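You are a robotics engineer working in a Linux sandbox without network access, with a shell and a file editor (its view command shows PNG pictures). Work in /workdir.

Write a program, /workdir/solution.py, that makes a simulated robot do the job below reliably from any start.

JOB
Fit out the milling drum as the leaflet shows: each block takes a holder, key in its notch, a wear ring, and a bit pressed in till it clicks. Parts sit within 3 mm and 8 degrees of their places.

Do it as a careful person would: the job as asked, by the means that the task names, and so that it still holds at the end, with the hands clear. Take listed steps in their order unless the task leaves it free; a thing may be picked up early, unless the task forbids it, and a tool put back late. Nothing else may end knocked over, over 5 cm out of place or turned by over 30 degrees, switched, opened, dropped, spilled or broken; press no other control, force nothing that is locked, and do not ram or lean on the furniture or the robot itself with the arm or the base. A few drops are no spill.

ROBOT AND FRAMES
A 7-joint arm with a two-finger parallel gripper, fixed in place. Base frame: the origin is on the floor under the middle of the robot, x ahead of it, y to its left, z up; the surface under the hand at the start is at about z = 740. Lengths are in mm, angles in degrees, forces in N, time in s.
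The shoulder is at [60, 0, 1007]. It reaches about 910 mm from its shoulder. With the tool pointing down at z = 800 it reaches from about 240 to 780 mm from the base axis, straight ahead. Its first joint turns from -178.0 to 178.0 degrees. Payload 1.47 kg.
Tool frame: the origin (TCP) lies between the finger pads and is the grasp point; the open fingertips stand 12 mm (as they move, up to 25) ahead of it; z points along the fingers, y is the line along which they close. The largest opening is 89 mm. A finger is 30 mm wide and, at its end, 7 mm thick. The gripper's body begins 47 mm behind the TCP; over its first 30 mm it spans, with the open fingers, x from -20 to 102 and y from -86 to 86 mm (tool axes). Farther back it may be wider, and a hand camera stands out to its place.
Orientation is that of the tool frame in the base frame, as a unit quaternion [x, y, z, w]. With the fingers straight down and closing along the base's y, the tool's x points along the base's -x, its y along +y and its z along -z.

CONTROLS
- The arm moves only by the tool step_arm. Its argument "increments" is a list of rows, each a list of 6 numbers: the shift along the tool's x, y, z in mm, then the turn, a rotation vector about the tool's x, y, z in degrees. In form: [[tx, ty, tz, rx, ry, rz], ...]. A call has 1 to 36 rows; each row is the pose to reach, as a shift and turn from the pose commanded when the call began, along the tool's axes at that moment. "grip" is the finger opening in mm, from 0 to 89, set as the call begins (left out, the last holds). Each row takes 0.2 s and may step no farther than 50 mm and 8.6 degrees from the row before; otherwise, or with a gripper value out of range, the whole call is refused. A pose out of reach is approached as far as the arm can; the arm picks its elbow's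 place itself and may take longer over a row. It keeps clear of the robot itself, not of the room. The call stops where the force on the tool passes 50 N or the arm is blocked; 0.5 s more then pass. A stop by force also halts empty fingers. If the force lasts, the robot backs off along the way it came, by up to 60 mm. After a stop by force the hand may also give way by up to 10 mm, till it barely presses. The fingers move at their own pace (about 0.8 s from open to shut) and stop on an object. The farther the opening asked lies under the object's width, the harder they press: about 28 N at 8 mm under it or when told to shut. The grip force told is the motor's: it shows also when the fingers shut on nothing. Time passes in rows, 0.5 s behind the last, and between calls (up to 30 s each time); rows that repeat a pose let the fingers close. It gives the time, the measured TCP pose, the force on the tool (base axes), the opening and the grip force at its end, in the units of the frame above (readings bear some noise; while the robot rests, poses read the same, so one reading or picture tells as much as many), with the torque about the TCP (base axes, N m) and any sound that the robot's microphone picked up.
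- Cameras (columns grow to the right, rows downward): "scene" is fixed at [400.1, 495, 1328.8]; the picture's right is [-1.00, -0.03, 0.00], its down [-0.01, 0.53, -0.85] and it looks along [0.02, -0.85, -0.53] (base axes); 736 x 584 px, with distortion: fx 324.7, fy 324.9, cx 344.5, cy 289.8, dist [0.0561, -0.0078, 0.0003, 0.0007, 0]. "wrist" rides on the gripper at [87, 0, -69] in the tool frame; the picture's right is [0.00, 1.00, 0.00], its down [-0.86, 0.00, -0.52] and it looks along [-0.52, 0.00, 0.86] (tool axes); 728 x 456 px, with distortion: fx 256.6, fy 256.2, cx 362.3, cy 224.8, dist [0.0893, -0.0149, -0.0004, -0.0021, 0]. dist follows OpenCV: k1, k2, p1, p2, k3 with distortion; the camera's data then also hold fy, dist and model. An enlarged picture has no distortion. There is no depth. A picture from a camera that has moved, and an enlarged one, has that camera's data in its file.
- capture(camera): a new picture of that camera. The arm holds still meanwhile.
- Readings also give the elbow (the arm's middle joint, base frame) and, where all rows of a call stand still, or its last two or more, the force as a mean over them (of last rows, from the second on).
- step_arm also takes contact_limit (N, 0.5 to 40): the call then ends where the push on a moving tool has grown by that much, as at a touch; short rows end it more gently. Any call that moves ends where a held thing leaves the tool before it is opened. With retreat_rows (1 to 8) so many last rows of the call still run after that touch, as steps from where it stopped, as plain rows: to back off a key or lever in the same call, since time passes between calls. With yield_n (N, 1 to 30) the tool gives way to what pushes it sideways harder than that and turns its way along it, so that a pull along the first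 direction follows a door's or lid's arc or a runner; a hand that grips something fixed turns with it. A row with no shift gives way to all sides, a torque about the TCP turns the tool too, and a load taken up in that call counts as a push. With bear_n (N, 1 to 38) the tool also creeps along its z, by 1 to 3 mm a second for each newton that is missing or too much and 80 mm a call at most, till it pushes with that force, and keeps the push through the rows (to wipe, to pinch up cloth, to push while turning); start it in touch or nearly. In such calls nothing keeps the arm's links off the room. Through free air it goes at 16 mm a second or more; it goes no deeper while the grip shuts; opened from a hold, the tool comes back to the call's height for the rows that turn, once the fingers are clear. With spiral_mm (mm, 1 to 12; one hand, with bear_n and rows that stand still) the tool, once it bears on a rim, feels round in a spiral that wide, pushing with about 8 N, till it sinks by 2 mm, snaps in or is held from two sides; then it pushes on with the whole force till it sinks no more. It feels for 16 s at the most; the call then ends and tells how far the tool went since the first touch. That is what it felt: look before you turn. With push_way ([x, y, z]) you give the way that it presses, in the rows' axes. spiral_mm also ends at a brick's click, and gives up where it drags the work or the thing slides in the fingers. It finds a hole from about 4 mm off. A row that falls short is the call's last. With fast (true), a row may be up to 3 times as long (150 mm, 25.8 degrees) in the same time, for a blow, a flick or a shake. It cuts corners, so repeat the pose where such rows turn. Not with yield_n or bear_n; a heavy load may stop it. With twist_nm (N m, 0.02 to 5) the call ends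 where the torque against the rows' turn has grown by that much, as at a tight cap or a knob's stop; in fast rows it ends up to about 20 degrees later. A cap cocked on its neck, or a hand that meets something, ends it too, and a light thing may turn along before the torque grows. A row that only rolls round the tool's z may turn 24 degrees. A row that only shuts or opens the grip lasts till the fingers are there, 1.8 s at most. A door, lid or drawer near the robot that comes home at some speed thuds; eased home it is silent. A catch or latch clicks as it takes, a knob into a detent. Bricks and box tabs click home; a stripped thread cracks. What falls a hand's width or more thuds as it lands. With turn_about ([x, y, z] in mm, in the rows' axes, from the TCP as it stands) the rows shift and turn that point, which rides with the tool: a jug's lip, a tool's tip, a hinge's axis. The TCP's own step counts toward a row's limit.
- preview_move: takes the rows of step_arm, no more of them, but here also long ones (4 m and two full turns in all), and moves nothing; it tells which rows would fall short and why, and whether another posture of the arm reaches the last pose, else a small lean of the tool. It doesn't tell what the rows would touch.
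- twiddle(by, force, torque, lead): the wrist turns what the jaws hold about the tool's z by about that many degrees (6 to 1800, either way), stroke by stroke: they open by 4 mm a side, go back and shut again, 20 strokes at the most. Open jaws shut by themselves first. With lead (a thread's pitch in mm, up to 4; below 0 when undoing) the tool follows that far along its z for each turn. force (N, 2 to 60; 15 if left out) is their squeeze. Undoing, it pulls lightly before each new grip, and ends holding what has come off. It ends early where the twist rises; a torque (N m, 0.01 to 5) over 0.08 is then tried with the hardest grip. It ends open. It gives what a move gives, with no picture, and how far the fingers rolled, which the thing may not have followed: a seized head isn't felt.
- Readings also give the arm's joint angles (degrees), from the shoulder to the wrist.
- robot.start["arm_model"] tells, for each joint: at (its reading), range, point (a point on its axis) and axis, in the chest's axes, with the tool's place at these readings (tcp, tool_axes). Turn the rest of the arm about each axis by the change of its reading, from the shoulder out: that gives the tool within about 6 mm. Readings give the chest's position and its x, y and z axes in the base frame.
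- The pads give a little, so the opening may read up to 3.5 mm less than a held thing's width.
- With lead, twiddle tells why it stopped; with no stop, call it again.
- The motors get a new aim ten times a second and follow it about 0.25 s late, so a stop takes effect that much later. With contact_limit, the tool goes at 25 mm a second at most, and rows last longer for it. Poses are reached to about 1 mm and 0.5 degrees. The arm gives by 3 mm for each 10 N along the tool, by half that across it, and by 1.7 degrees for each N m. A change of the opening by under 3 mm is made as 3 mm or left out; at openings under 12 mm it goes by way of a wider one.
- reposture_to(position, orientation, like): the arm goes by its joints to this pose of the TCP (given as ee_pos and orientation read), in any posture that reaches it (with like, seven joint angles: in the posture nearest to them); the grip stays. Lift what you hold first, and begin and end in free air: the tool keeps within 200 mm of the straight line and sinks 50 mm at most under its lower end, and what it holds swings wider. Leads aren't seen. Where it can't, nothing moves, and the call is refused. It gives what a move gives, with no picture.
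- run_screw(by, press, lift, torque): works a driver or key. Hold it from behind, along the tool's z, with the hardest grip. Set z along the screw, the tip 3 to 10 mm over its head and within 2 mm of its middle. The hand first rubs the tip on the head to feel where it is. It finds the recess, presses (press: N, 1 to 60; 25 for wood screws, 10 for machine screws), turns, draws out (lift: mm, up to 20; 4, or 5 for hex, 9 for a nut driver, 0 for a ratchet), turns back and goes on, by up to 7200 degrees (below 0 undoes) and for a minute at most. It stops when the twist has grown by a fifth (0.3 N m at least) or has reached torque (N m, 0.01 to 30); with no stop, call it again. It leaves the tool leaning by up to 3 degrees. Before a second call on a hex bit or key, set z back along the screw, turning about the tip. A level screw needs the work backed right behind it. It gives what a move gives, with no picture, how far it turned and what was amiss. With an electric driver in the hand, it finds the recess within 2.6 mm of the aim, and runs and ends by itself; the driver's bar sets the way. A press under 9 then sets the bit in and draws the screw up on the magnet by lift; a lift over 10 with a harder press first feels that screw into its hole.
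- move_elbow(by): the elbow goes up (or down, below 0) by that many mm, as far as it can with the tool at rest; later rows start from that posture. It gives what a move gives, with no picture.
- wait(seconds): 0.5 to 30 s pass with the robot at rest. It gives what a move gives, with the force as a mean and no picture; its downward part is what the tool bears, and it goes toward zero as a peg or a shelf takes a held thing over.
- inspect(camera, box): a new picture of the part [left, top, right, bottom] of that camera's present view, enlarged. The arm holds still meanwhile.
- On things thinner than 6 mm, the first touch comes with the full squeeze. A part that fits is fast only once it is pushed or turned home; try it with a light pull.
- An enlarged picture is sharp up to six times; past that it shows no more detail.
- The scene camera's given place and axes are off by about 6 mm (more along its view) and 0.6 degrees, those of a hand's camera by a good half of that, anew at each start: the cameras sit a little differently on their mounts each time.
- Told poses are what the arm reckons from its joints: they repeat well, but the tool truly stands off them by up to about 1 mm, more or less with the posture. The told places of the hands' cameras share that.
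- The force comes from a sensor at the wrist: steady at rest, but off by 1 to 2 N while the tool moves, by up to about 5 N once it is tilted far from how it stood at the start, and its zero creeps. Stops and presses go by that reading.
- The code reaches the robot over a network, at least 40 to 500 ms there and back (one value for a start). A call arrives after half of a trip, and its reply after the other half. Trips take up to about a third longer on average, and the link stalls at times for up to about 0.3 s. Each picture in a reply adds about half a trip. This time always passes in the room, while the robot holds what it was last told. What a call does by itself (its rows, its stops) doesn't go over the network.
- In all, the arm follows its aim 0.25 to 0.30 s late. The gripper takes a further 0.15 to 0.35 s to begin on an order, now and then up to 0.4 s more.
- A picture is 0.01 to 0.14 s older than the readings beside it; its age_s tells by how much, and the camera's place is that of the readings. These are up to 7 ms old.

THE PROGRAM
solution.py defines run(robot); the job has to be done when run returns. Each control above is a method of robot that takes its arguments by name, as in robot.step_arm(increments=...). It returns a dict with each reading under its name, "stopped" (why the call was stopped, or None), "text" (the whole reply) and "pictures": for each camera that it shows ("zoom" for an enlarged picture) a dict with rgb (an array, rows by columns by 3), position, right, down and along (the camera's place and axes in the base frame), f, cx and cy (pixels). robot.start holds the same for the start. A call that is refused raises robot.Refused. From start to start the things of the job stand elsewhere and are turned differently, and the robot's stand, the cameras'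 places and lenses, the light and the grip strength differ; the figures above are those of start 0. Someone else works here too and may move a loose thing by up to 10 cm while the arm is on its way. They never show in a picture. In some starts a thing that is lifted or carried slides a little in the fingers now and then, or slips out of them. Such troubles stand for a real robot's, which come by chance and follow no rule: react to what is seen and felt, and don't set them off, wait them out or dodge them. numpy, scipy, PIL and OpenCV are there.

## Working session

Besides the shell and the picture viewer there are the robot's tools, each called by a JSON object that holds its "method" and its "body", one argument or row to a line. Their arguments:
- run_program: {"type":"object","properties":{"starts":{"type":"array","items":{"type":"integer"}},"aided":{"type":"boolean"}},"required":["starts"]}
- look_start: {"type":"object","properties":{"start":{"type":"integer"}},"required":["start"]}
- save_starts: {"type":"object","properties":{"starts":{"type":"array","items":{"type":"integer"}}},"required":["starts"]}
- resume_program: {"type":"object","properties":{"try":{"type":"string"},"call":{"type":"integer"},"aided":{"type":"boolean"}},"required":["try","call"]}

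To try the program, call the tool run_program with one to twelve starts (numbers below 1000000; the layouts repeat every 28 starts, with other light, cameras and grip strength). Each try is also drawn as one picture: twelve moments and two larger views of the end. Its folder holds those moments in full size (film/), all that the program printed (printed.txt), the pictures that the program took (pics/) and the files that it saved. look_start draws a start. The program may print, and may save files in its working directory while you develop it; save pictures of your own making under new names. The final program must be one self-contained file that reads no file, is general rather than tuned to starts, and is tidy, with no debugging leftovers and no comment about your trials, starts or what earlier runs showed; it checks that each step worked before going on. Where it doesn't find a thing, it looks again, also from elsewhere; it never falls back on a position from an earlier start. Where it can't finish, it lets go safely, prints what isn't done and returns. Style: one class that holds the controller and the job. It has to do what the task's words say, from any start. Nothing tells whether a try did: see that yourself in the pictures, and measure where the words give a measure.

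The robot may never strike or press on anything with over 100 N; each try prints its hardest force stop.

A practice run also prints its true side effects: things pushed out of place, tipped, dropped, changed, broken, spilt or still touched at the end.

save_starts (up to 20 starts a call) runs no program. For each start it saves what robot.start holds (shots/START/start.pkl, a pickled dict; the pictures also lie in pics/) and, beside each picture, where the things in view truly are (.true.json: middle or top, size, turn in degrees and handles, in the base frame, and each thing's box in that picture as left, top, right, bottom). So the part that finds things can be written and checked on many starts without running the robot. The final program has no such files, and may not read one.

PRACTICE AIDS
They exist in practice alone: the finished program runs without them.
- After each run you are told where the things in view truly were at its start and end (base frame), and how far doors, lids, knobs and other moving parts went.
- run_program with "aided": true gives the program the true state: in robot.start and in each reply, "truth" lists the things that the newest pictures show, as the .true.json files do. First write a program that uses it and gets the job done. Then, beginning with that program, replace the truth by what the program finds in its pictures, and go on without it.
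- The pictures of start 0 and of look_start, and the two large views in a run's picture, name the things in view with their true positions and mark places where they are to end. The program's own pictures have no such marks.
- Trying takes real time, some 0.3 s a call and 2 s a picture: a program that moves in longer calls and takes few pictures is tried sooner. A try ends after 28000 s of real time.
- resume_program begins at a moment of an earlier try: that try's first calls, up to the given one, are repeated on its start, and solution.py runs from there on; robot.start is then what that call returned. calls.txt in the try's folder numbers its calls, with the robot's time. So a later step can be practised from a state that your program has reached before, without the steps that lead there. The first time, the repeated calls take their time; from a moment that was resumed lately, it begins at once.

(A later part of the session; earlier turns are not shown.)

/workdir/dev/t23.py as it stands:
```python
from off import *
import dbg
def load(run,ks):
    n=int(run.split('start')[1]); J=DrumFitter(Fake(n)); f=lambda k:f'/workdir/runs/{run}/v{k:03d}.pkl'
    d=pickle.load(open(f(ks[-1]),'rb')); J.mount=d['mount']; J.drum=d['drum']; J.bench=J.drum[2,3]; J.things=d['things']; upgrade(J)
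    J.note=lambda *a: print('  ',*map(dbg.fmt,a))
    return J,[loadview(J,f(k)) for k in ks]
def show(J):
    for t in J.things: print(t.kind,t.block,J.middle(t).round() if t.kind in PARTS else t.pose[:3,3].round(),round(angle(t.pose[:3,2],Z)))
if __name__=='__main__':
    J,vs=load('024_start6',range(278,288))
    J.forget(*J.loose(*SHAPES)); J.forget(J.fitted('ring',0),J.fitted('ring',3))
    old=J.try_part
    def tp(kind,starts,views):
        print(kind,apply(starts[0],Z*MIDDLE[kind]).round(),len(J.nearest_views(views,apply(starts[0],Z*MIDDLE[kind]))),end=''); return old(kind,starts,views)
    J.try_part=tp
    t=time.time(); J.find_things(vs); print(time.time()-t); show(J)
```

```bash
cd /workdir; cat dev/p5_find.py
```

```text
    # ------------------------------------------------------------ finding the loose things

    @staticmethod
    def outline(kind, eye, keyed=False):
        """A thing's edges in its own frame, as far as it doesn't hide them from this place."""
        edges = [EDGES[kind]] + [KEY_EDGES] * keyed
        if kind == 'ring':
            edges = [moved(T, EDGES[kind]) for T in (np.eye(4), FLIPPED)
                     if angle(eye - 5 * Z, T[:3, 2]) < 105]
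        for piece in PROFILES.get(kind, ()):
            for (r0, z0), (r1, z1) in zip(piece, piece[1:]):
                side = (r0 + (r1 - r0) * (eye[2] - z0) / (z1 - z0)) / (np.hypot(*eye[:2]) + 1e-6)
                if z1 - z0 > 4 and abs(side) < 0.97 and kind != 'ring':
                    edges += [line(r0 * out + Z * z0, r1 * out + Z * z1, int((z1 - z0) / 4) + 1)
                              for out in level(heading(eye) + np.degrees(np.arccos(side)) * np.array([1, -1]))]
        edges = np.vstack(edges)
        rays = edges[:, :3] - eye
        return edges[first_hit(eye, unit(rays), SHAPES[kind] + SHAPES['key'] * keyed, 0.25)
                     > np.linalg.norm(rays, axis=1)]

    def model(self, kind, near, *ignored, keyed=False):
        """The function that gives the visible edges of such a thing, if it lies about there."""
        others = [s for s in self.obstacles(*ignored)
                  if np.linalg.norm(s.middle - near) < s.radius + 200]

        def edges(T, view):
            found = moved(T, self.outline(kind, apply(inverse(T), view.camera[:3, 3]), keyed))
            return found[self.in_sight(view, found[:, :3], view.hand + others, 1.0)]
        return edges

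    def settled(self, kind, T):
        """The pose, raised as far as needed for the thing not to sink into the bench."""
        T = T @ FLIPPED if kind == 'ring' and T[2, 2] < 0 else T
        lowest = min(apply(T, s.corners)[:, 2].min() for s in SHAPES[kind])
        return pose(Z * max(0, self.bench - lowest)) @ T

    def add(self, kind, T, mark=0.0):
        thing = SimpleNamespace(kind=kind, pose=self.settled(kind, T), mark=mark, keyed=False,
                                examined=False, block=None, home=False, clicked=False)
        self.things.append(thing)
        return thing

    def forget(self, *things):
        self.things = [t for t in self.things if not any(t is other for other in things)]

    def loose(self, *kinds):
        return [t for t in self.things if t.kind in kinds and t.block is None]

    def missing(self, kind, least=0.0):
        """How many parts of this kind aren't known, or not borne out by this share of edges."""
        return len(BLOCKS) - len([t for t in self.things if t.kind == kind and t.mark >= least])

    def is_refuted(self, kind, spot):
        return any(np.linalg.norm(other - spot) < 20 for other in self.refuted[kind])

    def grid(self, pitch, heights):
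        """Points over the bench, as an array by height, x and y of the drum's frame."""
        z, x, y = np.meshgrid(heights, np.arange(BENCH_X[0] - 50, BENCH_X[1], pitch),
                              np.arange(*BENCH_Y, pitch), indexing='ij')
        return apply(self.drum, np.stack([x, y, z], -1)).astype(np.float32)

    def rays(self, view, step=4):
        """The directions of every so many pixels of an enlarged picture."""
        rows, columns = np.indices(view.rgb.shape[:2])[:, step // 2::step, step // 2::step] - 0.5
        lens = view.lens
        return unit(np.stack([columns - lens['cx'], rows - lens['cy'], 0 * rows + lens['f']], -1)
                    @ view.camera[:3, :3].T)

    def depth(self, view, solids):
        """For each pixel, the distance of the nearest of these solids, with their rims widened."""
        ways = self.rays(view)
        far = first_hit(view.camera[:3, 3], ways.reshape(-1, 3), solids).reshape(ways.shape[:2])
        far = ndimage.minimum_filter(np.minimum(far, 5000), 2).astype(np.float32)
        return cv2.resize(far, view.rgb.shape[1::-1], interpolation=cv2.INTER_NEAREST)

    def on_bench(self, view):
        """Which pixels look at the bench top."""
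        ways, eye = self.rays(view), view.camera[:3, 3]
        spots = eye + ways * ((self.bench - eye[2]) / np.minimum(ways[..., 2:], -1e-3))
        x, y, _ = np.moveaxis(apply(inverse(self.drum), spots), -1, 0)
        inside = (x > BENCH_X[0] + 4) & (x < BENCH_X[1]) & (y > BENCH_Y[0]) & (y < BENCH_Y[1])
        return cv2.resize(inside.astype(np.uint8), view.rgb.shape[1::-1],
                          interpolation=cv2.INTER_NEAREST) > 0

    def tones(self, view):
        """How much brighter and how much bluer than the bench's wood each pixel is (logarithms)."""
        tone = np.log(cv2.GaussianBlur(view.rgb.astype(np.float32), (0, 0), 1.0) + 6)
        bare = self.on_bench(view) & (self.depth(view, view.hand + self.obstacles()) > 4000)
        warm = bare & (tone[..., 0] - tone[..., 2] > 0.4)
        if warm.mean() > 0.1 or self.wood is None:
            self.wood = np.median(tone[warm if warm.any() else bare], axis=0)
        tone -= self.wood
        return tone[..., 1], tone[..., 2] - tone[..., 0]

    def edge_layer(self, views, plane):
        """The pictures' edges laid onto a plane's grid and averaged, as doubled-angle vectors."""
        total, count = np.zeros(plane.shape[:2], np.complex64), np.zeros(plane.shape[:2])
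        for view in views:
            lab = self.sample(view, cv2.GaussianBlur(view.lab, (0, 0), 0.7), plane)
            slope = np.gradient(lab, axis=0) + 1j * np.gradient(lab, axis=1)
            doubled = (slope ** 2).sum(-1)
            doubled *= 1 / (np.abs(doubled) + 4)
            hidden = self.sample(view, self.depth(view, view.hand + self.obstacles()), plane)
            seen = np.isfinite(doubled) & (
                hidden > np.linalg.norm(plane - view.camera[:3, 3], axis=-1) - 5)
            total[seen] += doubled[seen]
            count += seen
        return total / (count + 0.3) * (count > 1)

    @staticmethod
    def match_edges(layer, edges, pitch=2.0):
        """How well these flat edges match the layer, for each place of their origin."""
        half = int(np.abs(edges[:, :2]).max() / pitch) + 3
        kernel = np.zeros((2 * half + 1,) * 2, np.complex64)
        np.add.at(kernel, tuple((edges[:, :2] / pitch).round().astype(int).T + half),
                  -(edges[:, 3] + 1j * edges[:, 4]) ** 2 / len(edges))
        return sum(cv2.filter2D(part(layer).astype(np.float32), -1, part(kernel).copy(),
                                borderType=cv2.BORDER_CONSTANT) for part in (np.real, np.imag))

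    def nearest_views(self, views, spot, count=4):
        """The pictures that show this spot best."""
        def cost(view):
            at = self.pixels(view.camera, view.lens, spot[None])[0]
            outside = (at < 10).any() or (at > np.array(view.rgb.shape[1::-1]) - 10).any()
            hidden = not self.in_sight(view, spot[None] + 8 * Z, view.hand + placed(self.drum, DRUM))
            return np.linalg.norm(view.camera[:3, 3] - spot) + 1e4 * (outside or hidden)
        return [view for view in sorted(views, key=cost)[:count] if cost(view) < 1e4]

    def find_leaflet(self, views):
        """Finds the leaflet by its white lower edge, on the bench behind the drum's middle."""
        plane = self.grid(5, [2])[0]
        layers = []
        for view in views:
            bright, blue = self.tones(view)
            layers.append(self.sample(view, soft(bright, 0.05, 0.1) * soft(blue, 0.3, 0.1), plane))
        white = (np.nansum(layers, 0) / np.maximum(np.isfinite(layers).sum(0), 1)).astype(np.float32)
        local = np.stack([*np.mgrid[-260:261:5, -260:261:5], np.zeros((105, 105))], -1)
        best = 0.15, None
        for yaw in range(-40, 41, 2):
            x, y, _ = np.moveaxis(apply(spin(Z, -yaw), local), -1, 0)
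            band = (np.abs(x) < 25) & (np.abs(y) < 250)
            template = band * np.where((x > 0) & (np.abs(y) < 210), 1, -1) / (band.sum() * 0.42)
            match = cv2.filter2D(white, -1, template.astype(np.float32), borderType=cv2.BORDER_CONSTANT)
            match[self.inland(plane) < -BENCH_X[0]] = 0
            at = np.unravel_index(match.argmax(), match.shape)
            if match[at] > best[0]:
                best = match[at], frame(plane[at] - 2 * Z, Z, self.drum[:3, :3] @ level(yaw))
        if best[1] is not None:
            self.add('leaflet', self.fit(best[1], self.model('leaflet', best[1][:3, 3]), views,
                                         (10, 7, 4, 3), [0, 0, 1e3, 1e5, 1e5, 0]))

    def find_stand(self, kind, views):
        height = STANDS[kind][1]
        plane = self.grid(2, [height])[0]
        layer = self.edge_layer(views, plane)
        matches = np.array([self.match_edges(layer, moved(spin(Z, yaw), EDGES[kind]))
                            for yaw in range(0, 90, 2)])
        turn, *at = np.unravel_index(matches.argmax(), matches.shape)
        T = frame(plane[tuple(at)] - Z * height, Z, self.drum[:3, :3] @ level(2 * turn))
        model, views = self.model(kind, T[:3, 3]), self.nearest_views(views, plane[tuple(at)])
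        T = self.fit(T, model, views, (4, 3, 2), [0, 0, 1, 1e4, 1e4, 0])
        if self.agreement(T, model, views) > 0.4:
            self.add(kind, T)

    def find_rings(self, views):
        """Finds rings on the bench, on each other, on the stands and on the drum's shell."""
        rims = np.vstack([circle(r, 0, 3 * int(r)) for r, _ in RIMS['ring']])
        patch = np.moveaxis(np.mgrid[-60:61:2, -200:201:2, 10:11][..., 0], 0, -1)
        planes = [*self.grid(2, (10, 20, 46, 50, 30))] + [apply(self.drum @ T, patch) for T in SHELL]
        for plane in planes:
            if self.missing('ring', GOOD) <= 0:
                break
            up = unit(np.cross(plane[1, 0] - plane[0, 0], plane[0, 1] - plane[0, 0]))
            match = self.match_edges(self.edge_layer(views, plane), rims)
            peaks = np.argwhere((match == ndimage.maximum_filter(match, 11)) & (match > 0.14))
            for at in sorted(map(tuple, peaks), key=lambda at: -match[at])[:8]:
                if self.missing('ring', GOOD) > 0:
                    self.try_part('ring', [frame(plane[at] - 10 * up, up, X)], views)

    def any_ring(self, spot, model, views):
        """The best fit of a ring about this spot, be it flat, leaning or on its rim."""
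        turns = np.array([frame(spot, way, (0.3, 0.7, 0.1)) @ pose(-5 * Z)
                          for way in ALL_WAYS if way[2] > -0.1])
        poses = (pose(box(*[np.arange(-15, 16, 5)] * 3))[:, None] @ turns).reshape(-1, 4, 4)
        poses = poses[apply(poses, SURFACE['ring'])[..., 2].min(1) > self.bench - 4]
        marks = 0
        for view in views:
            eye = view.camera[:3, 3]
            slope = np.linalg.norm(np.gradient(view.lab, axis=(0, 1)), axis=(0, 3))
            sharp = cv2.GaussianBlur(np.float32(soft(slope, 3, 1.5)), (0, 0),
                                     1.5 * view.lens['f'] / np.linalg.norm(eye - spot))
            behind = ((eye - spot) * poses[:, :3, 2]).sum(1) < 0
            rims = apply(np.where(behind[:, None, None], poses @ FLIPPED, poses), EDGES['ring'][:, :3])
            marks += np.sqrt(self.sample(view, sharp, rims, 0.0)).mean(1)
        return self.best_fit(poses[np.argsort(-marks)[:40]], model, views, (4, 3, 3, 2, 2, 1.5),
                             [0, 0, 0, 0, 0, 1])

    def suspect_rings(self, views):
        """Takes a missing ring to be what props up a lying part, or else the steel that nothing
        known explains, till a close look tells."""
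        for thing in sorted(self.loose('bit', 'holder'), key=lambda t: -self.middle(t)[2]):
            x, y, z = self.middle(thing)
            spot = np.array([x, y, self.bench + 5])
            propped = (abs(thing.pose[2, 2]) < 0.6
                       and 2.5 < z - self.bench - PROFILES[thing.kind][1][0][0] < 14)
            room = gap(spot + circle(15, 0, 12)[:, :3], self.obstacles(thing)).min()
            if self.missing('ring') and propped and room > 0 and not self.is_refuted('ring', spot):
                self.add('ring', pose(spot - 5 * Z))
        if not self.missing('ring'):
            return
        points = self.grid(4, np.arange(4, 90, 4))
        steel = np.maximum(0, self.evidence(views, points)[..., 2])
        blob = ndimage.gaussian_filter(steel * (gap(points, self.obstacles(), 6) > 3), 2)
        peaks = (blob == ndimage.maximum_filter(blob, 15)) & (blob > 0.2)
        for spot in points[peaks][np.argsort(-blob[peaks])]:
            best = self.nearest_views(views, spot)
            if self.missing('ring') and best:
                T, mark = self.any_ring(spot, self.model('ring', spot), best)
                self.note('suspect', spot, mark, T)
                if not any(self.is_refuted('ring', p) for p in (spot, apply(T, 5 * Z))):
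                    self.add('ring', T)

    def evidence(self, views, points):
        """For each point, how the pictures speak for a holder, a bit's head or steel there (to 1)."""
        pro, con, count = np.zeros((3, *points.shape[:-1], 3), np.float32)
        known = self.obstacles()
        for view in views:
            bright, blue = self.tones(view)
            far = self.depth(view, view.hand + known)
            grey, paint = soft(blue, 0.3, 0.1), soft(blue, 1.05, 0.15)
            dark = soft(bright, -0.85, -0.15)
            like = np.dstack([np.maximum(dark, grey * soft(bright, 0.1, -0.1)) * (1 - paint), paint,
                              np.maximum(dark, grey) * (1 - paint)])
            plain = (far > 4000) & self.on_bench(view)
            telling = np.dstack([np.maximum(plain, 0.3 * dark),
                                 np.maximum(far > 4000, soft(bright, -0.1, 0.15)), plain])
            like, telling, far = (self.sample(view, image.astype(np.float32), points, 0.0)
                                  for image in (like, like * telling, far))
            seen = (far > np.linalg.norm(points - view.camera[:3, 3], axis=-1))[..., None]
            pro += seen * telling
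            con += seen * (1 - like)
            count += seen
        return (pro * (count > 1) - 1.5 * con) / (pro + con + 0.5)

    def find_bodies(self, views):
        """Finds holders and bits where the pictures agree on dark or on blue matter."""
        pitch = 5.0
        points = self.grid(pitch, np.arange(2, 175, pitch))
        score = self.evidence(views, points)
        to_cell = pose(-points[0, 0, 0] @ self.drum[:3, :3]) @ frame(0 * Z, Z, X)
        to_cell[:3, :3] = self.drum[:3, :3].T
        for kind, channel in (('bit', 1), ('holder', 0)):
            blob = ndimage.uniform_filter(score[..., channel], 6 if kind == 'holder' else 5)
            for _ in range(10):
                at = np.unravel_index(blob.argmax(), blob.shape)
                if self.missing(kind, GOOD) <= 0 or blob[at] < 0.05:
                    break
                thing = self.try_part(kind, self.guesses(kind, points[at], score, to_cell, pitch), views)
                blob[np.linalg.norm(points - points[at], axis=-1) < 24] = -1
                if thing:
                    taken = gap(points, placed(thing.pose, SHAPES[kind]))
                    blob[taken < 14] = -1
                    score[taken < 1] = -1

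    def guesses(self, kind, spot, score, to_cell, pitch):
        """The poses about this spot in which such a part best fills the space that speaks for it."""
        if kind == 'holder':
            probes = [(barrel((18, 39), (18, 56), (18, 73))[::3], 0, 1.0),
                      (barrel((10, 4), (10, 18))[::4], 0, 0.6)]
            centre = 56
        else:
            probes = [(barrel((15, 47), (14, 62), (7, 78))[::3], 1, 1.0),
                      (barrel((6, 4), (6, 18), (6, 32))[::4], 2, 0.6)]
            centre = 59
        shifts = box(*[np.arange(-10, 11, 5)] * 2, np.arange(-20, 21, 5))
        found = []
        for way in ALL_WAYS:
            T = frame(spot - centre * way, way, (0.3, 0.7, 0.1))
            marks = -0.05 * np.maximum(0, self.bench - 3 - apply(T, SURFACE[kind])[:, 2].min()
                                       - shifts[:, 2])
            for probe, channel, weight in probes:
                cells = (apply(to_cell, apply(T, probe) + shifts[:, None]) / pitch).reshape(-1, 3)
                marks += weight * ndimage.map_coordinates(
                    score[..., channel], cells.T[[2, 0, 1]], order=1, mode='nearest'
                ).reshape(len(shifts), -1).mean(1)
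            found.append((marks.max(), pose(shifts[marks.argmax()]) @ T))
        starts = []
        for _, T in sorted(found, key=lambda entry: -entry[0]):
            if len(starts) < 7 and all(angle(T[:3, 2], S[:3, 2]) > 22 for S in starts):
                starts.append(T)
        upright = [T for _, T in (found[0], found[-1])]
        return starts + upright

    def second_thoughts(self, kind, T, model, views):
        """The best fit of a part in about this place, be it shifted or turned any way."""
        if kind == 'ring':
            leans = [0 * Z, *18 * level(np.arange(0, 360, 60)), *40 * level(np.arange(0, 360, 45))]
            starts = [T @ pose(Z * z, lean) for z in (-5, 0, 5) for lean in leans]
        else:
            guesses = [*product((T[:3, 2], -T[:3, 2], Z, -Z), 8 * np.array([0 * Z, X, Y, Z, -X, -Y, -Z])),
                       *product(ALL_WAYS, [-3 * Z])]
            starts = [frame(apply(T, Z * MIDDLE[kind]) + shift - MIDDLE[kind] * way, way, (0.3, 0.7, 0.1))
                      for way, shift in guesses]
        return self.best_fit(starts, model, views, (6, 4, 4, 3, 2, 2), [0, 0, 0, 0, 0, 1])

    def clashes(self, kind, T, *ignored):
        """Whether a part in this pose would stick in the bench or in something else."""
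        inside = apply(T, SURFACE[kind] * (0.6, 0.6, 1))
        return np.minimum(gap(inside, self.obstacles(*ignored)), inside[:, 2] - self.bench).min() < -5

    @staticmethod
    def is_open_to(T, views):
        """Whether a picture looks into a ring in this pose; edge on, it is like any straight edge."""
        return any(abs(unit(view.camera[:3, 3] - T[:3, 3]) @ T[:3, 2]) > 0.4 for view in views)

    def try_part(self, kind, starts, views):
        """Fits such a part from these poses, and keeps it if the pictures bear it out."""
        spot = apply(starts[0], Z * MIDDLE[kind])
        views = self.nearest_views(views, spot)
        if len(views) < 2:
            return None
        model = self.model(kind, spot)
        if kind == 'ring':
            T, mark = self.best_fit(starts, model, views, (3, 2.5, 2), [0, 0, 0.2, 1, 1, 1])
        else:
            T, mark = self.best_fit(starts, model, views, (8, 6, 5, 4, 3, 2, 2), [0, 0, 0, 0, 0, 1])
        if 0.22 < mark < GOOD:
            T, mark = self.second_thoughts(kind, T, model, views)
        spot = apply(T, Z * MIDDLE[kind])
        known = any(np.linalg.norm(self.middle(t) - spot) < 20 for t in self.things if t.kind == kind)
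        shown = np.mean([len(model(T, view)) for view in views]) > 22 and (
            kind != 'ring' or self.is_open_to(T, views))
        needed = GOOD if kind == 'ring' or self.is_refuted(kind, spot) else SURE
        if mark > needed and shown and not known and not self.clashes(kind, T):
            self.note('try', kind, mark, spot.round())
            return self.add(kind, T, mark)
        return None

    def find_seated(self, views):
        """Finds missing parts that are in their seats or part of the way in."""
        for (stage, kind), block in product(enumerate(PARTS), range(len(BLOCKS))):
            if self.missing(kind) > 0 and sum(t.block == block for t in self.things) == stage:
                seat = self.seat(kind, block)
                spot = apply(seat, Z * MIDDLE[kind])
                T, mark = self.best_fit(seat @ on_the_way_in(kind), self.model(kind, spot),
                                        self.nearest_views(views, spot), (4, 3, 2, 2), 1.0)
                self.note('seated', kind, block, mark, inverse(seat) @ T)
                if mark > GOOD and (inverse(seat) @ T)[2, 3] > -3:
                    thing = self.add(kind, T, mark)
                    thing.block, thing.keyed = block, kind == 'holder'

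    def find_key(self, thing, views, rolls=np.arange(0, 360, 3)):
        """Turns a holder's frame to where its key shows; returns by how much that place leads."""
        poses = thing.pose @ spin(Z, rolls)
        others = self.obstacles(thing)
        marks = np.zeros(len(rolls))
        for view in views:
            edges, owner = [], []
            for k, T in enumerate(poses):
                eye = apply(inverse(T), view.camera[:3, 3])
                rays = KEY_EDGES[:, :3] - eye
                shown = first_hit(eye, unit(rays), SHAPES['holder'] + SHAPES['key'],
                                  0.25) > np.linalg.norm(rays, axis=1)
                edges.append(moved(T, KEY_EDGES[shown]))
                owner += [k] * shown.sum()
            edges = np.vstack(edges)
            shown = self.in_sight(view, edges[:, :3], view.hand + others, 1.0)
            if shown.any():
                e = self.seek(view, edges[shown], 1.6)
                np.add.at(marks, np.array(owner)[shown][e.inside],
                          e.clear * np.exp(-0.5 * (e.shift / 0.8) ** 2) - 0.3)
        best = marks.argmax()
        thing.pose = poses[best]
        return marks[best] - marks[np.abs(wrap(rolls - rolls[best])) > 35].max(initial=0)

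    def note(self, *a):
        pass

    def find_things(self, views):
        """Adds those things to the known ones that are missing and that the pictures show."""
        if not self.loose('leaflet'):
            self.find_leaflet(views)
        for kind in STANDS:
            if not self.loose(kind):
                self.find_stand(kind, views)
        if self.missing('holder', GOOD) > 0 or self.missing('bit', GOOD) > 0:
            self.find_bodies(views)
        self.find_rings(views)
        for kind in PARTS:
            surplus = max(0, -self.missing(kind))
            self.forget(*sorted(self.loose(kind), key=lambda t: t.mark)[:surplus])
```

```bash
cd /workdir; cat dev/p6_plan.py; cat dev/ed.py
```

```text
    # ------------------------------------------------------------ planning

    def seat(self, kind, block):
        return self.drum @ BLOCKS[block] @ pose(Z * SEAT[kind])

    def rate(self, tools, openings, ways, solids, depth=55.0):
        """What it costs to bring the hand to each of these poses from `depth` mm along its way;
        infinite where the arm can't get there or the hand has no room."""
        shape = tools.shape[:-2]
        ways = np.broadcast_to(ways, shape + (3,)).reshape(-1, 3)
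        openings = np.broadcast_to(openings, shape).ravel().round()
        tools = tools.reshape(-1, 4, 4)
        corners = np.vstack([c for c, _ in hand_pieces(openings.max())])
        live = np.flatnonzero((tools[:, 2, 2] < -0.2)
                              & (apply(tools, corners)[..., 2].min(1) > self.bench - 3))
        costs = np.full(len(tools), np.inf)
        if len(live):
            joints, strain = self.postures(tools[live])
            costs[live] = strain + self.postures(pose(depth * ways[live]) @ tools[live], joints)[1]
            elbow, wrist = np.moveaxis(self.forward(joints)[1][:, [3, 5], None], 1, 0)
            forearm = wrist + np.linspace(0, 1, 8)[:, None] * (elbow - wrist)
            room = gap(forearm, solids, 70).min(1)
            costs[live] += np.where(room < 52, np.inf, (70 - room) / 4)
        for opening in np.unique(openings):
            points = self.hand_points(opening)
            body = points[:, 2] < -35
            for back in (0, 0.2 * depth, 0.55 * depth, depth):
                live = np.flatnonzero(np.isfinite(costs) & (openings == opening))
                if len(live):
                    world = apply(pose(back * ways[live]) @ tools[live], points)
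                    room = gap(world, solids, 16)
                    fingers = room[:, ~body].min(1)
                    rest = np.minimum(room, world[..., 2] - self.bench)[:, body].min(1)
                    blocked = (fingers < 0.5) | (rest < 2) | (world[..., 2].min(1) < self.bench + 0.9)
                    room = np.maximum(0, np.minimum(fingers, rest - 6))
                    costs[live] += np.where(blocked, np.inf, 0.8 / (1 + room / 2) ** 1.5
                                            + 0.7 * np.maximum(0, 6.5 - rest))
        for failed in self.mishaps:
            costs += 3 * ((np.linalg.norm(tools[:, :3, 3] - failed[:3, 3], axis=1) < 15)
                          & (angle(tools[:, :3, 2], failed[:3, 2]) < 20)
                          & (np.abs(tools[:, :3, 1] @ failed[:3, 1]) > 0.93))
        return costs.reshape(shape)

    def rate_grips(self, tools, widths, solids):
        """What it costs to bring the opened hand to each of these poses, by either way."""
        upward, backward = ways_out(tools)
        openings = np.broadcast_to(widths, tools.shape[:-2]) + 8
        costs = self.rate(tools, openings, upward, solids)
        other = np.isinf(costs) & (angle(upward, backward) > 10)
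        if other.any():
            costs[other] = 1 + self.rate(tools[other], openings[other], backward[other], solids)
        return costs

    def way_out(self, tool, width, solids):
        """The better way for the opened hand to come to this pose or to leave it."""
        ways = ways_out(tool)
        return ways[np.argmin(self.rate(np.array([tool, tool]), width + 8, ways, solids) + (0, 1))]

    def lying_on(self, thing, ignored=()):
        """The loose parts that weigh this one down."""
        body = apply(thing.pose, np.vstack([SURFACE[thing.kind], EDGES[thing.kind][:, :3]]))
        above = body + np.multiply.outer([8, 16, 28], Z)[:, None]
        return [t for t in self.loose('holder', 'bit', thing.kind)
                if not any(t is other for other in (thing, *ignored))
                and gap(above, placed(t.pose, SHAPES[t.kind])).min() < -3]

    def picks(self, thing, at=None, ignored=(), under=()):
        """The grips on a part, with what it costs to take it by each where it lies."""
        T = thing.pose if at is None else at
        first_roll = heading(T[2, :3]) if abs(T[2, 2]) < 0.9 else 0
        for between in (0, 5, 10):
            poses, widths, costs = grips(thing.kind, first_roll + between)
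            if at is None and self.lying_on(thing, (*ignored, *under)):
                return poses, widths, costs + np.inf
            tools = T @ poses
            costs = costs + self.rate_grips(tools, widths, self.obstacles(thing, *ignored))
            if costs.min() < np.inf:
                break
        return poses, widths, costs + 1.5 * np.abs(tools[..., 2, 1])

    def fittings(self, thing, block, poses, widths):
        """For each of these grips, the cheapest pose of the part in its seat, and its cost."""
        seat = self.seat(thing.kind, block)
        seats = seat @ spin(Z, [0] if thing.kind == 'holder' else np.arange(0, 360, 15))
        short = overhang(thing.kind, poses)
        tools = pose(np.outer(short, seat[:3, 2]))[:, None] @ seats @ poses[:, None]
        costs = self.rate(tools, widths[:, None] + 8, seat[:3, 2], self.obstacles(thing))
        return seats[costs.argmin(1)], costs.min(1) + np.where(short < RETAINED, short / 6, np.inf)

    def direct_plan(self, thing, block, picks):
        """The cheapest way to take a part and fit it with one grip. There is none for a holder
        whose key stayed hidden: it has to be put into the open first."""
        poses, widths, costs = picks
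        if thing.kind == 'holder':
            chosen = np.isfinite(costs) & (thing.keyed or not thing.examined)
        else:
            chosen = np.isfinite(costs) & (np.arange(costs.shape[1]) == costs.argmin(1)[:, None])
        if not chosen.any():
            return NO_PLAN
        seats, more = self.fittings(thing, block, poses[chosen], widths[chosen])
        best = np.argmin(costs[chosen] + more)
        return SimpleNamespace(cost=(costs[chosen] + more)[best], grip=poses[chosen][best],
                               width=widths[chosen][best], goal=seats[best], thing=thing, act='fit')

    def free_spots(self, thing, count=5):
        """Open places on the bench within easy reach, with a cost for each."""
        spots = self.grid(20, [0])[0].reshape(-1, 3).astype(float)
        edge = self.inland(spots)
        room = np.min([gap(spots + Z * z, self.obstacles(thing), 120) for z in (5, 35)], 0)
        distance = np.linalg.norm((spots - self.shoulder)[:, :2], axis=1)
        costs = ((120 - room) / 25 + np.maximum(0, 150 - edge) / 40 + np.abs(distance - 450) / 120
                 + np.linalg.norm(spots - thing.pose[:3, 3], axis=1) / 400)
        costs[(edge < 70) | (room < 45)] = np.inf
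        found = []
        while len(found) < count and np.isfinite(costs.min()):
            found.append((spots[costs.argmin()], costs.min()))
            costs[np.linalg.norm(spots - found[-1][0], axis=1) < 90] = np.inf
        return found

    def rests(self, thing, spot, grip):
        """The poses in which a part held by this grip can be put down there, with their costs."""
        bearings = heading(spot - self.shoulder) + np.arange(0, 360, 30)
        found = [(pose(spot, Z * bearing), 6.0 * (thing.kind == 'bit')) for bearing in bearings]
        if thing.kind != 'ring':
            up = -grip[:3, 2] * (1, 1, 0)
            for bearing in bearings[3:10]:
                T = frame(spot, level(bearing), Z) @ spin(Z, -heading(up)) @ pose(-Z * MIDDLE[thing.kind])
                lowest = apply(T, np.vstack([SURFACE[thing.kind]] + [KEY] * thing.keyed))[:, 2].min()
                found.append((pose(Z * (self.bench - lowest)) @ T, 3.0 * (thing.kind == 'holder')
                              + angle(level(bearing), self.shoulder - spot) / 90))
        return found

    def regrip_plan(self, thing, block, picks):
        """The cheapest way to put a part down in the open, so that it can be fitted from there."""
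        poses, widths, costs = picks
        rolls = costs.argmin(1)
        styles = [k for k in np.argsort(costs.min(1))[:14] if np.isfinite(costs[k].min())]
        options = [SimpleNamespace(cost=costs[k, rolls[k]] + spot_cost + rest_cost, goal=T, thing=thing, act='shift',
                                   grip=poses[k, rolls[k]], width=widths[k, rolls[k]])
                   for spot, spot_cost in self.free_spots(thing) for k in styles
                   for T, rest_cost in self.rests(thing, spot, poses[k, rolls[k]])]
        if options:
            tools = np.array([o.goal @ o.grip for o in options])
            more = self.rate_grips(tools, [o.width for o in options], self.obstacles(thing))
            for option, cost in zip(options, more):
                option.cost += cost
        best = []
        for option in sorted(options, key=lambda o: o.cost):
            if len(best) < 4 and np.isfinite(option.cost) and all(
                    np.abs(o.goal - option.goal)[:3, 2:].max() > 0.1 for o in best):
                best.append(option)
        for option in best if block is not None else ():
            option.cost += min(15, self.direct_plan(thing, block, self.picks(thing, option.goal)).cost)
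        return min(best, key=lambda o: o.cost, default=NO_PLAN)

    def put_down_plan(self):
        """The cheapest way to be rid of the held part, as it now sits in the fingers."""
        thing = self.held
        thing.pose = self.tool @ thing.in_hand
        grip = inverse(thing.in_hand)[None, None]
        return self.regrip_plan(thing, None, (grip, np.full((1, 1), self.opening), np.zeros((1, 1))))

    def hooks(self, ring):
        """The poses in which a corner of the shut fingers dips 6 mm into a ring's hole."""
        turns = np.array([spin(level(bearing), tilt) @ spin(Z, roll) @ spin(Y, 180) for tilt, bearing, roll
                          in product((18, 28, 40), range(0, 360, 30), range(0, 360, 30))])
        tips = apply(turns, skin(box((-15.5, 15.5), (-7.5, 7.5), fingertip(0) - np.array([12, 0])), 1.5))
        lowest = tips[..., 2].min(1, keepdims=True)
        dipped = np.where((tips[..., 2] < lowest + 6)[..., None], tips[..., :2], np.nan)
        centre = (np.nanmin(dipped, 1) + np.nanmax(dipped, 1)) / 2
        fits = np.nanmax(np.linalg.norm(dipped - centre[:, None], axis=2), 1) < 12.5
        return (pose(self.middle(ring) - Z - np.c_[centre, lowest]) @ turns)[fits]

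    def rolling(self, bit):
        """The ways to roll a lying bit aside, with an edge of the shut fingertips on its collar."""
        top, side = apply(bit.pose, 50 * Z) + 21 * Z, unit(np.cross(Z, bit.pose[:3, 2]))
        leans = np.arange(-40, 41, 10)
        local = spin(Z, [[0], [180]]) @ spin(X, leans) @ pose(
            -7.5 * np.outer(np.sign(leans), Y) - Z * fingertip(0))
        return [SimpleNamespace(act='roll', tools=frame(top - lead * way, -Z, way) @ local.reshape(-1, 4, 4),
                                ways=[way], lengths=[lead + 12], strokes=[2 * lead + 24], unsure=0)
                for way in (side, -side) for lead in (12, 6, 0)]

    def pushing(self, thing):
        """The ways to push a lying part with the shut fingers, lengthwise or sideways."""
        T, is_bit = thing.pose, thing.kind == 'bit'
        radius, shank = PROFILES[thing.kind][0][-1]
        length, axis = PROFILES[thing.kind][-1][-1][1], unit(T[:3, 2] * (1, 1, 0))
        own = placed(T, SHAPES[thing.kind] + SHAPES['key'] * thing.keyed)
        fingers = np.vstack([skin(c, 6) for c, _ in hand_pieces(0)[:8:4]])
        leans = np.arange(-36, 37, 12)
        aside, roll, *lean = np.array(list(product((-6, 0, 6), range(0, 360, 30), leans, leans))).T
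        local = (pose(np.outer(aside, Y), np.c_[lean[0], lean[1], 0 * roll]) @ spin(Z, roll)
                 @ pose(-Z * fingertip(0)))
        backs, out = np.arange(10, 70, 4), (T[:3, 3] - self.shoulder) * (1, 1, 0)
        down = unit(out) * np.clip((np.linalg.norm(out) - 650) / 200, 0, 1) - Z
        # Where along the part, how far over its axis, at what angle to it, and how unsure that is.
        touches = [(0, -6, 0, 0), (shank, radius + 2.5, 0, 1), (length, -4, 180, 6 * is_bit)] + [
            (along, up, turn, unsure + 3 * is_bit) for turn in (90, -90)
            for along, up, unsure in ((50, -10, 2), (10, -5, 4), (length - 8, -4, 4))]
        found = []
        for along, up, turn, unsure in touches:
            spot, way = apply(T, Z * along) + Z * up, level(heading(axis) + turn)
            tools = frame(spot, down, way) @ local
            tools = pose(np.outer(spot[2] - apply(tools, fingers)[..., 2].min(1), Z)) @ tools
            fine = self.room(pose(-14 * way) @ tools, self.hand_points(0, 3), self.obstacles(thing), 5) > -2
            if fine.any():
                path = pose(-np.outer(backs, way))[:, None] @ tools[fine]
                clear = gap(apply(path, fingers), own, 5).min(-1) > 4
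                starts = path[clear.argmax(0), np.arange(fine.sum())]
                bites = gap(apply(pose(15 * way) @ starts, fingers), own, 5).min(-1) < -3
                costs = (unsure + np.abs(aside) / 10 + 1.5 * (roll % 90 > 0))[fine]
                spread = np.array([-1, 0, 1]) * (15 if turn % 180 else 5)
                found.append(SimpleNamespace(
                    act='shove', tools=starts, ways=level(heading(way) + spread), lengths=SHOVES,
                    strokes=SHOVES + 5, unsure=np.where(bites, costs, np.inf)))
        return found

    def nudges(self, thing):
        """The ways to move a ring or a lying part without gripping it. Each has poses of the shut
        fingers, directions, how far part and fingers go, and a cost for how unsure the outcome is."""
        lying = abs(thing.pose[2, 2]) < 0.8
        if self.lying_on(thing) or lying == (thing.kind == 'ring'):
            return []
        if thing.kind == 'ring':
            return [SimpleNamespace(act='shove', tools=self.hooks(thing), ways=level(np.arange(0, 360, 20)),
                                    lengths=SHOVES, strokes=SHOVES + 5, unsure=0)]
        rolls = thing.kind == 'bit' and abs(thing.pose[2, 2]) < 0.2
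        return self.pushing(thing) + (self.rolling(thing) if rolls else [])

    def tightness(self, spot, solids):
        """How hemmed in or out of the way this spot is for the hand."""
        reach = np.linalg.norm((spot - self.shoulder)[:2])
        return ((90 - gap(spot + np.outer((0, 40, 80), Z), solids, 90)).mean() / 12
                + max(0, reach - 700, 300 - reach) / 30)

    def shove_plan(self, thing):
        """The cheapest way to shove or roll a part out of a tight spot."""
        T, solids = thing.pose, self.obstacles(thing)
        body = apply(T, np.vstack([SURFACE[thing.kind], EDGES[thing.kind][:, :3]]))
        hand, options = self.hand_points(0, 2), []
        for nudge in self.nudges(thing):
            first = (self.rate(nudge.tools, 0, Z, solids if thing.kind == 'ring' else self.obstacles())
                     + angle(nudge.tools[:, :3, 2], -Z) / 30 + nudge.unsure)
            few = [k for k in np.argsort(first)[:150] if first[k] < np.inf]
            tools, first = nudge.tools[few], first[few]
            for way in nudge.ways if few else ():
                least = 10
                for length, stroke in zip(nudge.lengths, nudge.strokes):
                    path = pose(np.outer((stroke - 12, stroke), way))[:, None] @ tools
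                    least = np.minimum(least, self.room(path, hand, solids, 10).min(0))
                    room = gap(body + np.linspace(0, length, 12)[:, None, None] * way, solids, 10).min(1)
                    spot = self.middle(thing) + way * length
                    outward = way @ self.drum[:3, 0] < 0.2
                    if (least.max() < 1 or room.min() < min(room[0], 0) - 2
                            or self.inland(spot) < 45 + 25 * np.min(nudge.unsure) * outward):
                        break
                    costs = first + np.where(least > 1, (10 - least) / 5, np.inf)
                    top = np.argsort(costs)[:12]
                    costs = costs[top] + self.rate(path[-1, top], 0, Z, solids) / 2
                    options.append(SimpleNamespace(
                        cost=costs.min() + length / 45 + self.tightness(spot, solids), thing=thing,
                        act=nudge.act, way=way, length=length, stroke=stroke,
                        grip=inverse(T) @ tools[top[costs.argmin()]]))
        best, at_present = NO_PLAN, self.tightness(self.middle(thing), solids)
        for option in sorted(options, key=lambda o: o.cost)[:40]:
            if option.cost < best.cost:
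                shift = option.way * option.length
                easier = self.tightness(self.middle(thing) + shift, solids) < at_present - 0.3
                option.cost += min(12 if easier else np.inf, self.picks(thing, pose(shift) @ T)[2].min())
                best = min(best, option, key=lambda o: o.cost)
        return best

    def clearing_plan(self, thing, *waiting):
        """A plan that takes a loose part away from one that it keeps the fingers from."""
        def distance(other):
            return gap(apply(thing.pose, SURFACE[thing.kind]),
                       placed(other.pose, SHAPES[other.kind]), 90).min()

        near = sorted((t for t in self.loose(*PARTS) if distance(t) < 80
                       and not any(t is other for other in (thing, *waiting))), key=distance)
        blocking = self.lying_on(thing, waiting) or [
            t for t in near if np.isfinite(self.picks(thing, ignored=[t])[2]).any()] or near
        for other in blocking:
            plan = self.regrip_plan(other, None, self.picks(other, under=(thing, *waiting)))
            if plan.cost == np.inf:
                plan = self.shove_plan(other)
            if plan.cost == np.inf and len(waiting) < 2:
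                plan = self.clearing_plan(other, thing, *waiting)
            if plan.cost < np.inf:
                return plan
        return NO_PLAN

    def choose(self, kind, block):
        """The next thing to do so that this block gets a part of this kind."""
        parts = sorted(self.loose(kind), key=lambda t: (
            not t.examined, np.linalg.norm(t.pose[:3, 3] - self.seat(kind, block)[:3, 3])))
        picks, plans = [], []
        for thing in parts:
            picks.append(self.picks(thing))
            plans.append(self.direct_plan(thing, block, picks[-1]))
            if plans[-1].cost < 2.5 + thing.examined:
                return plans[-1]
        if cheapest(plans).cost > 7:
            plans += [self.regrip_plan(thing, block, p) for thing, p in zip(parts, picks)]
        if cheapest(plans).cost == np.inf:
            plans = [planner(thing) for planner in (self.shove_plan, self.clearing_plan) for thing in parts]
        if cheapest(plans).cost < np.inf:
            return cheapest(plans)
        if parts[-1].examined:
            raise Lost(f'found no way to take a {kind}', parts[0])
        return SimpleNamespace(act='look', thing=parts[-1])
def sub(f,a,b):
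    s=open(f).read(); assert s.count(a)>=1,(f,a); open(f,'w').write(s.replace(a,b,1))
def between(f,a,b,new):
    s=open(f).read(); i=s.index(a); j=s.index(b,i); open(f,'w').write(s[:i]+new+s[j:])
```

```bash
cd /workdir; cat dev/t54.py; grep -n "carry" -B1 -A1 runs/039_start114/log.txt | cut -c1-150 | head -24; sed -n 58,72p runs/039_start114/calls.txt
```

```text
from t23 import *
import re
# hidden key: is there a plan?
J,vs=load('038_start109',[102]); t=J.loose('holder')[0]; t.examined,t.keyed=True,False; t0=time.time(); print(dbg.fmt(J.choose('holder',3)),time.time()-t0)
# leaflet
for run,a,b in (('038_start104',56,65),('038_start106',80,89)):
    J,vs=load(run,list(range(a,b+1))); J.forget(*J.loose('leaflet')); J.find_leaflet(vs); print([ (inverse(J.drum)@t.pose)[:3,3].round() for t in J.loose('leaflet')])
# carry_low on recorded picks
for run in sys.argv[1:]:
    L=open(f'/workdir/runs/{run}/log.txt').read().split('\n')
    for i,l in enumerate(L):
        if ' plan fit ' in l:
            v=int(re.search(r' v(\d+)\]',l)[1]); J,_=load(run,[v+1]); kind=l.split()[4]
            at=np.array([float(x) for x in re.findall(r'-?\d+\.?\d*',l.split(' at ')[1])[:3]])
            thing=min(J.loose(kind),key=lambda t:np.linalg.norm(t.pose[:3,3]-at)); block=next(b for b in range(4) if not J.fitted(kind,b))
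            plan=J.direct_plan(thing,block,J.picks(thing))
            if plan.cost==np.inf: continue
            J.tool=thing.pose@plan.grip; J.joints=J.postures(J.tool[None])[0][0]; J.opening=plan.width; thing.in_hand=inverse(plan.grip); J.held=thing
            J.tool=pose(J.lift())@J.tool; J.joints=J.postures(J.tool[None],J.joints)[0][0]
            out=[]; J.note=lambda *a: out.append(a[1]); J.follow=lambda *a,**k: None
            t0=time.time(); J.carry_low(plan.goal); print(kind,block,apply(inverse(J.drum),J.tool[:3,3]).round(),out and out[0][1],round(time.time()-t0,1))
24-[56 v21] lift 44.00 [0.0, 0.2, -6.5] None [ 0.  0. 30.]
25:[56 v21] carry [[128.0, 145.0, 128.0], [126.0, -55.0, 128.0]]
26-[62 v22] in hand 0.65 [ 0.1  0.3 -0.2][-0.  -0.2 -0. ]
--
40-[87 v28] lift 44.00 [-0.1, 0.1, -6.2] None [67. 68. 75.]
41:[87 v28] carry [[-99.0, 225.0, 144.0], [6.0, 284.0, 144.0]]
42-[92 v29] in hand 0.66 [ 0.2 -0.  -0.2][-0.1 -0.2  0. ]
--
56-[121 v35] lift 44.00 [-0.3, 0.3, -6.5] None [ 0.  0. 30.]
57:[121 v35] carry [[90.0, 266.0, 127.0], [56.0, 286.0, 127.0]]
58-[127 v36] in hand 0.65 [-0.2 -0.1 -0.6][-0.1 -0.5  0. ]
--
72-[155 v42] lift 44.00 [-0.6, -0.2, -6.7] None [ 0.  0. 30.]
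73:[155 v42] carry [[114.0, 354.0, 124.0], [10.0, 295.0, 124.0]]
74-[160 v43] in hand 0.67 [-0.1  0.2  0.1][0.  0.8 0.1]
--
105-[219 v56] lift 43.70 [-0.1, 0.1, -0.9] None [30.  0. 30.]
106:[219 v56] carry [[-85.0, -380.0, 86.0], [0.0, -295.0, 86.0]]
107-[224 v57] in hand 0.75 [ 0.5  0.9 -0.2][-0. -3. -0.]
--
118-[246 v61] lift 43.70 [-0.1, 0.0, -1.0] None [ 0.  0. 30.]
119:[246 v61] carry [[-38.0, -426.0, 86.0], [42.0, -287.0, 86.0]]
120-[252 v62] in hand 0.74 [ 1.8  0.2 -0.8][ 0.  -0.7 -0. ]
--
58 108.7 s step_arm
59 111.0 s reposture_to
60 113.4 s reposture_to
61 114.5 s step_arm
62 114.7 s inspect
63 116.2 s step_arm
64 122.9 s step_arm
65 124.8 s step_arm
66 126.8 s step_arm
67 127.0 s inspect
68 130.3 s step_arm
69 132.2 s reposture_to
70 133.3 s step_arm
71 133.5 s inspect
72 135.4 s reposture_to
```

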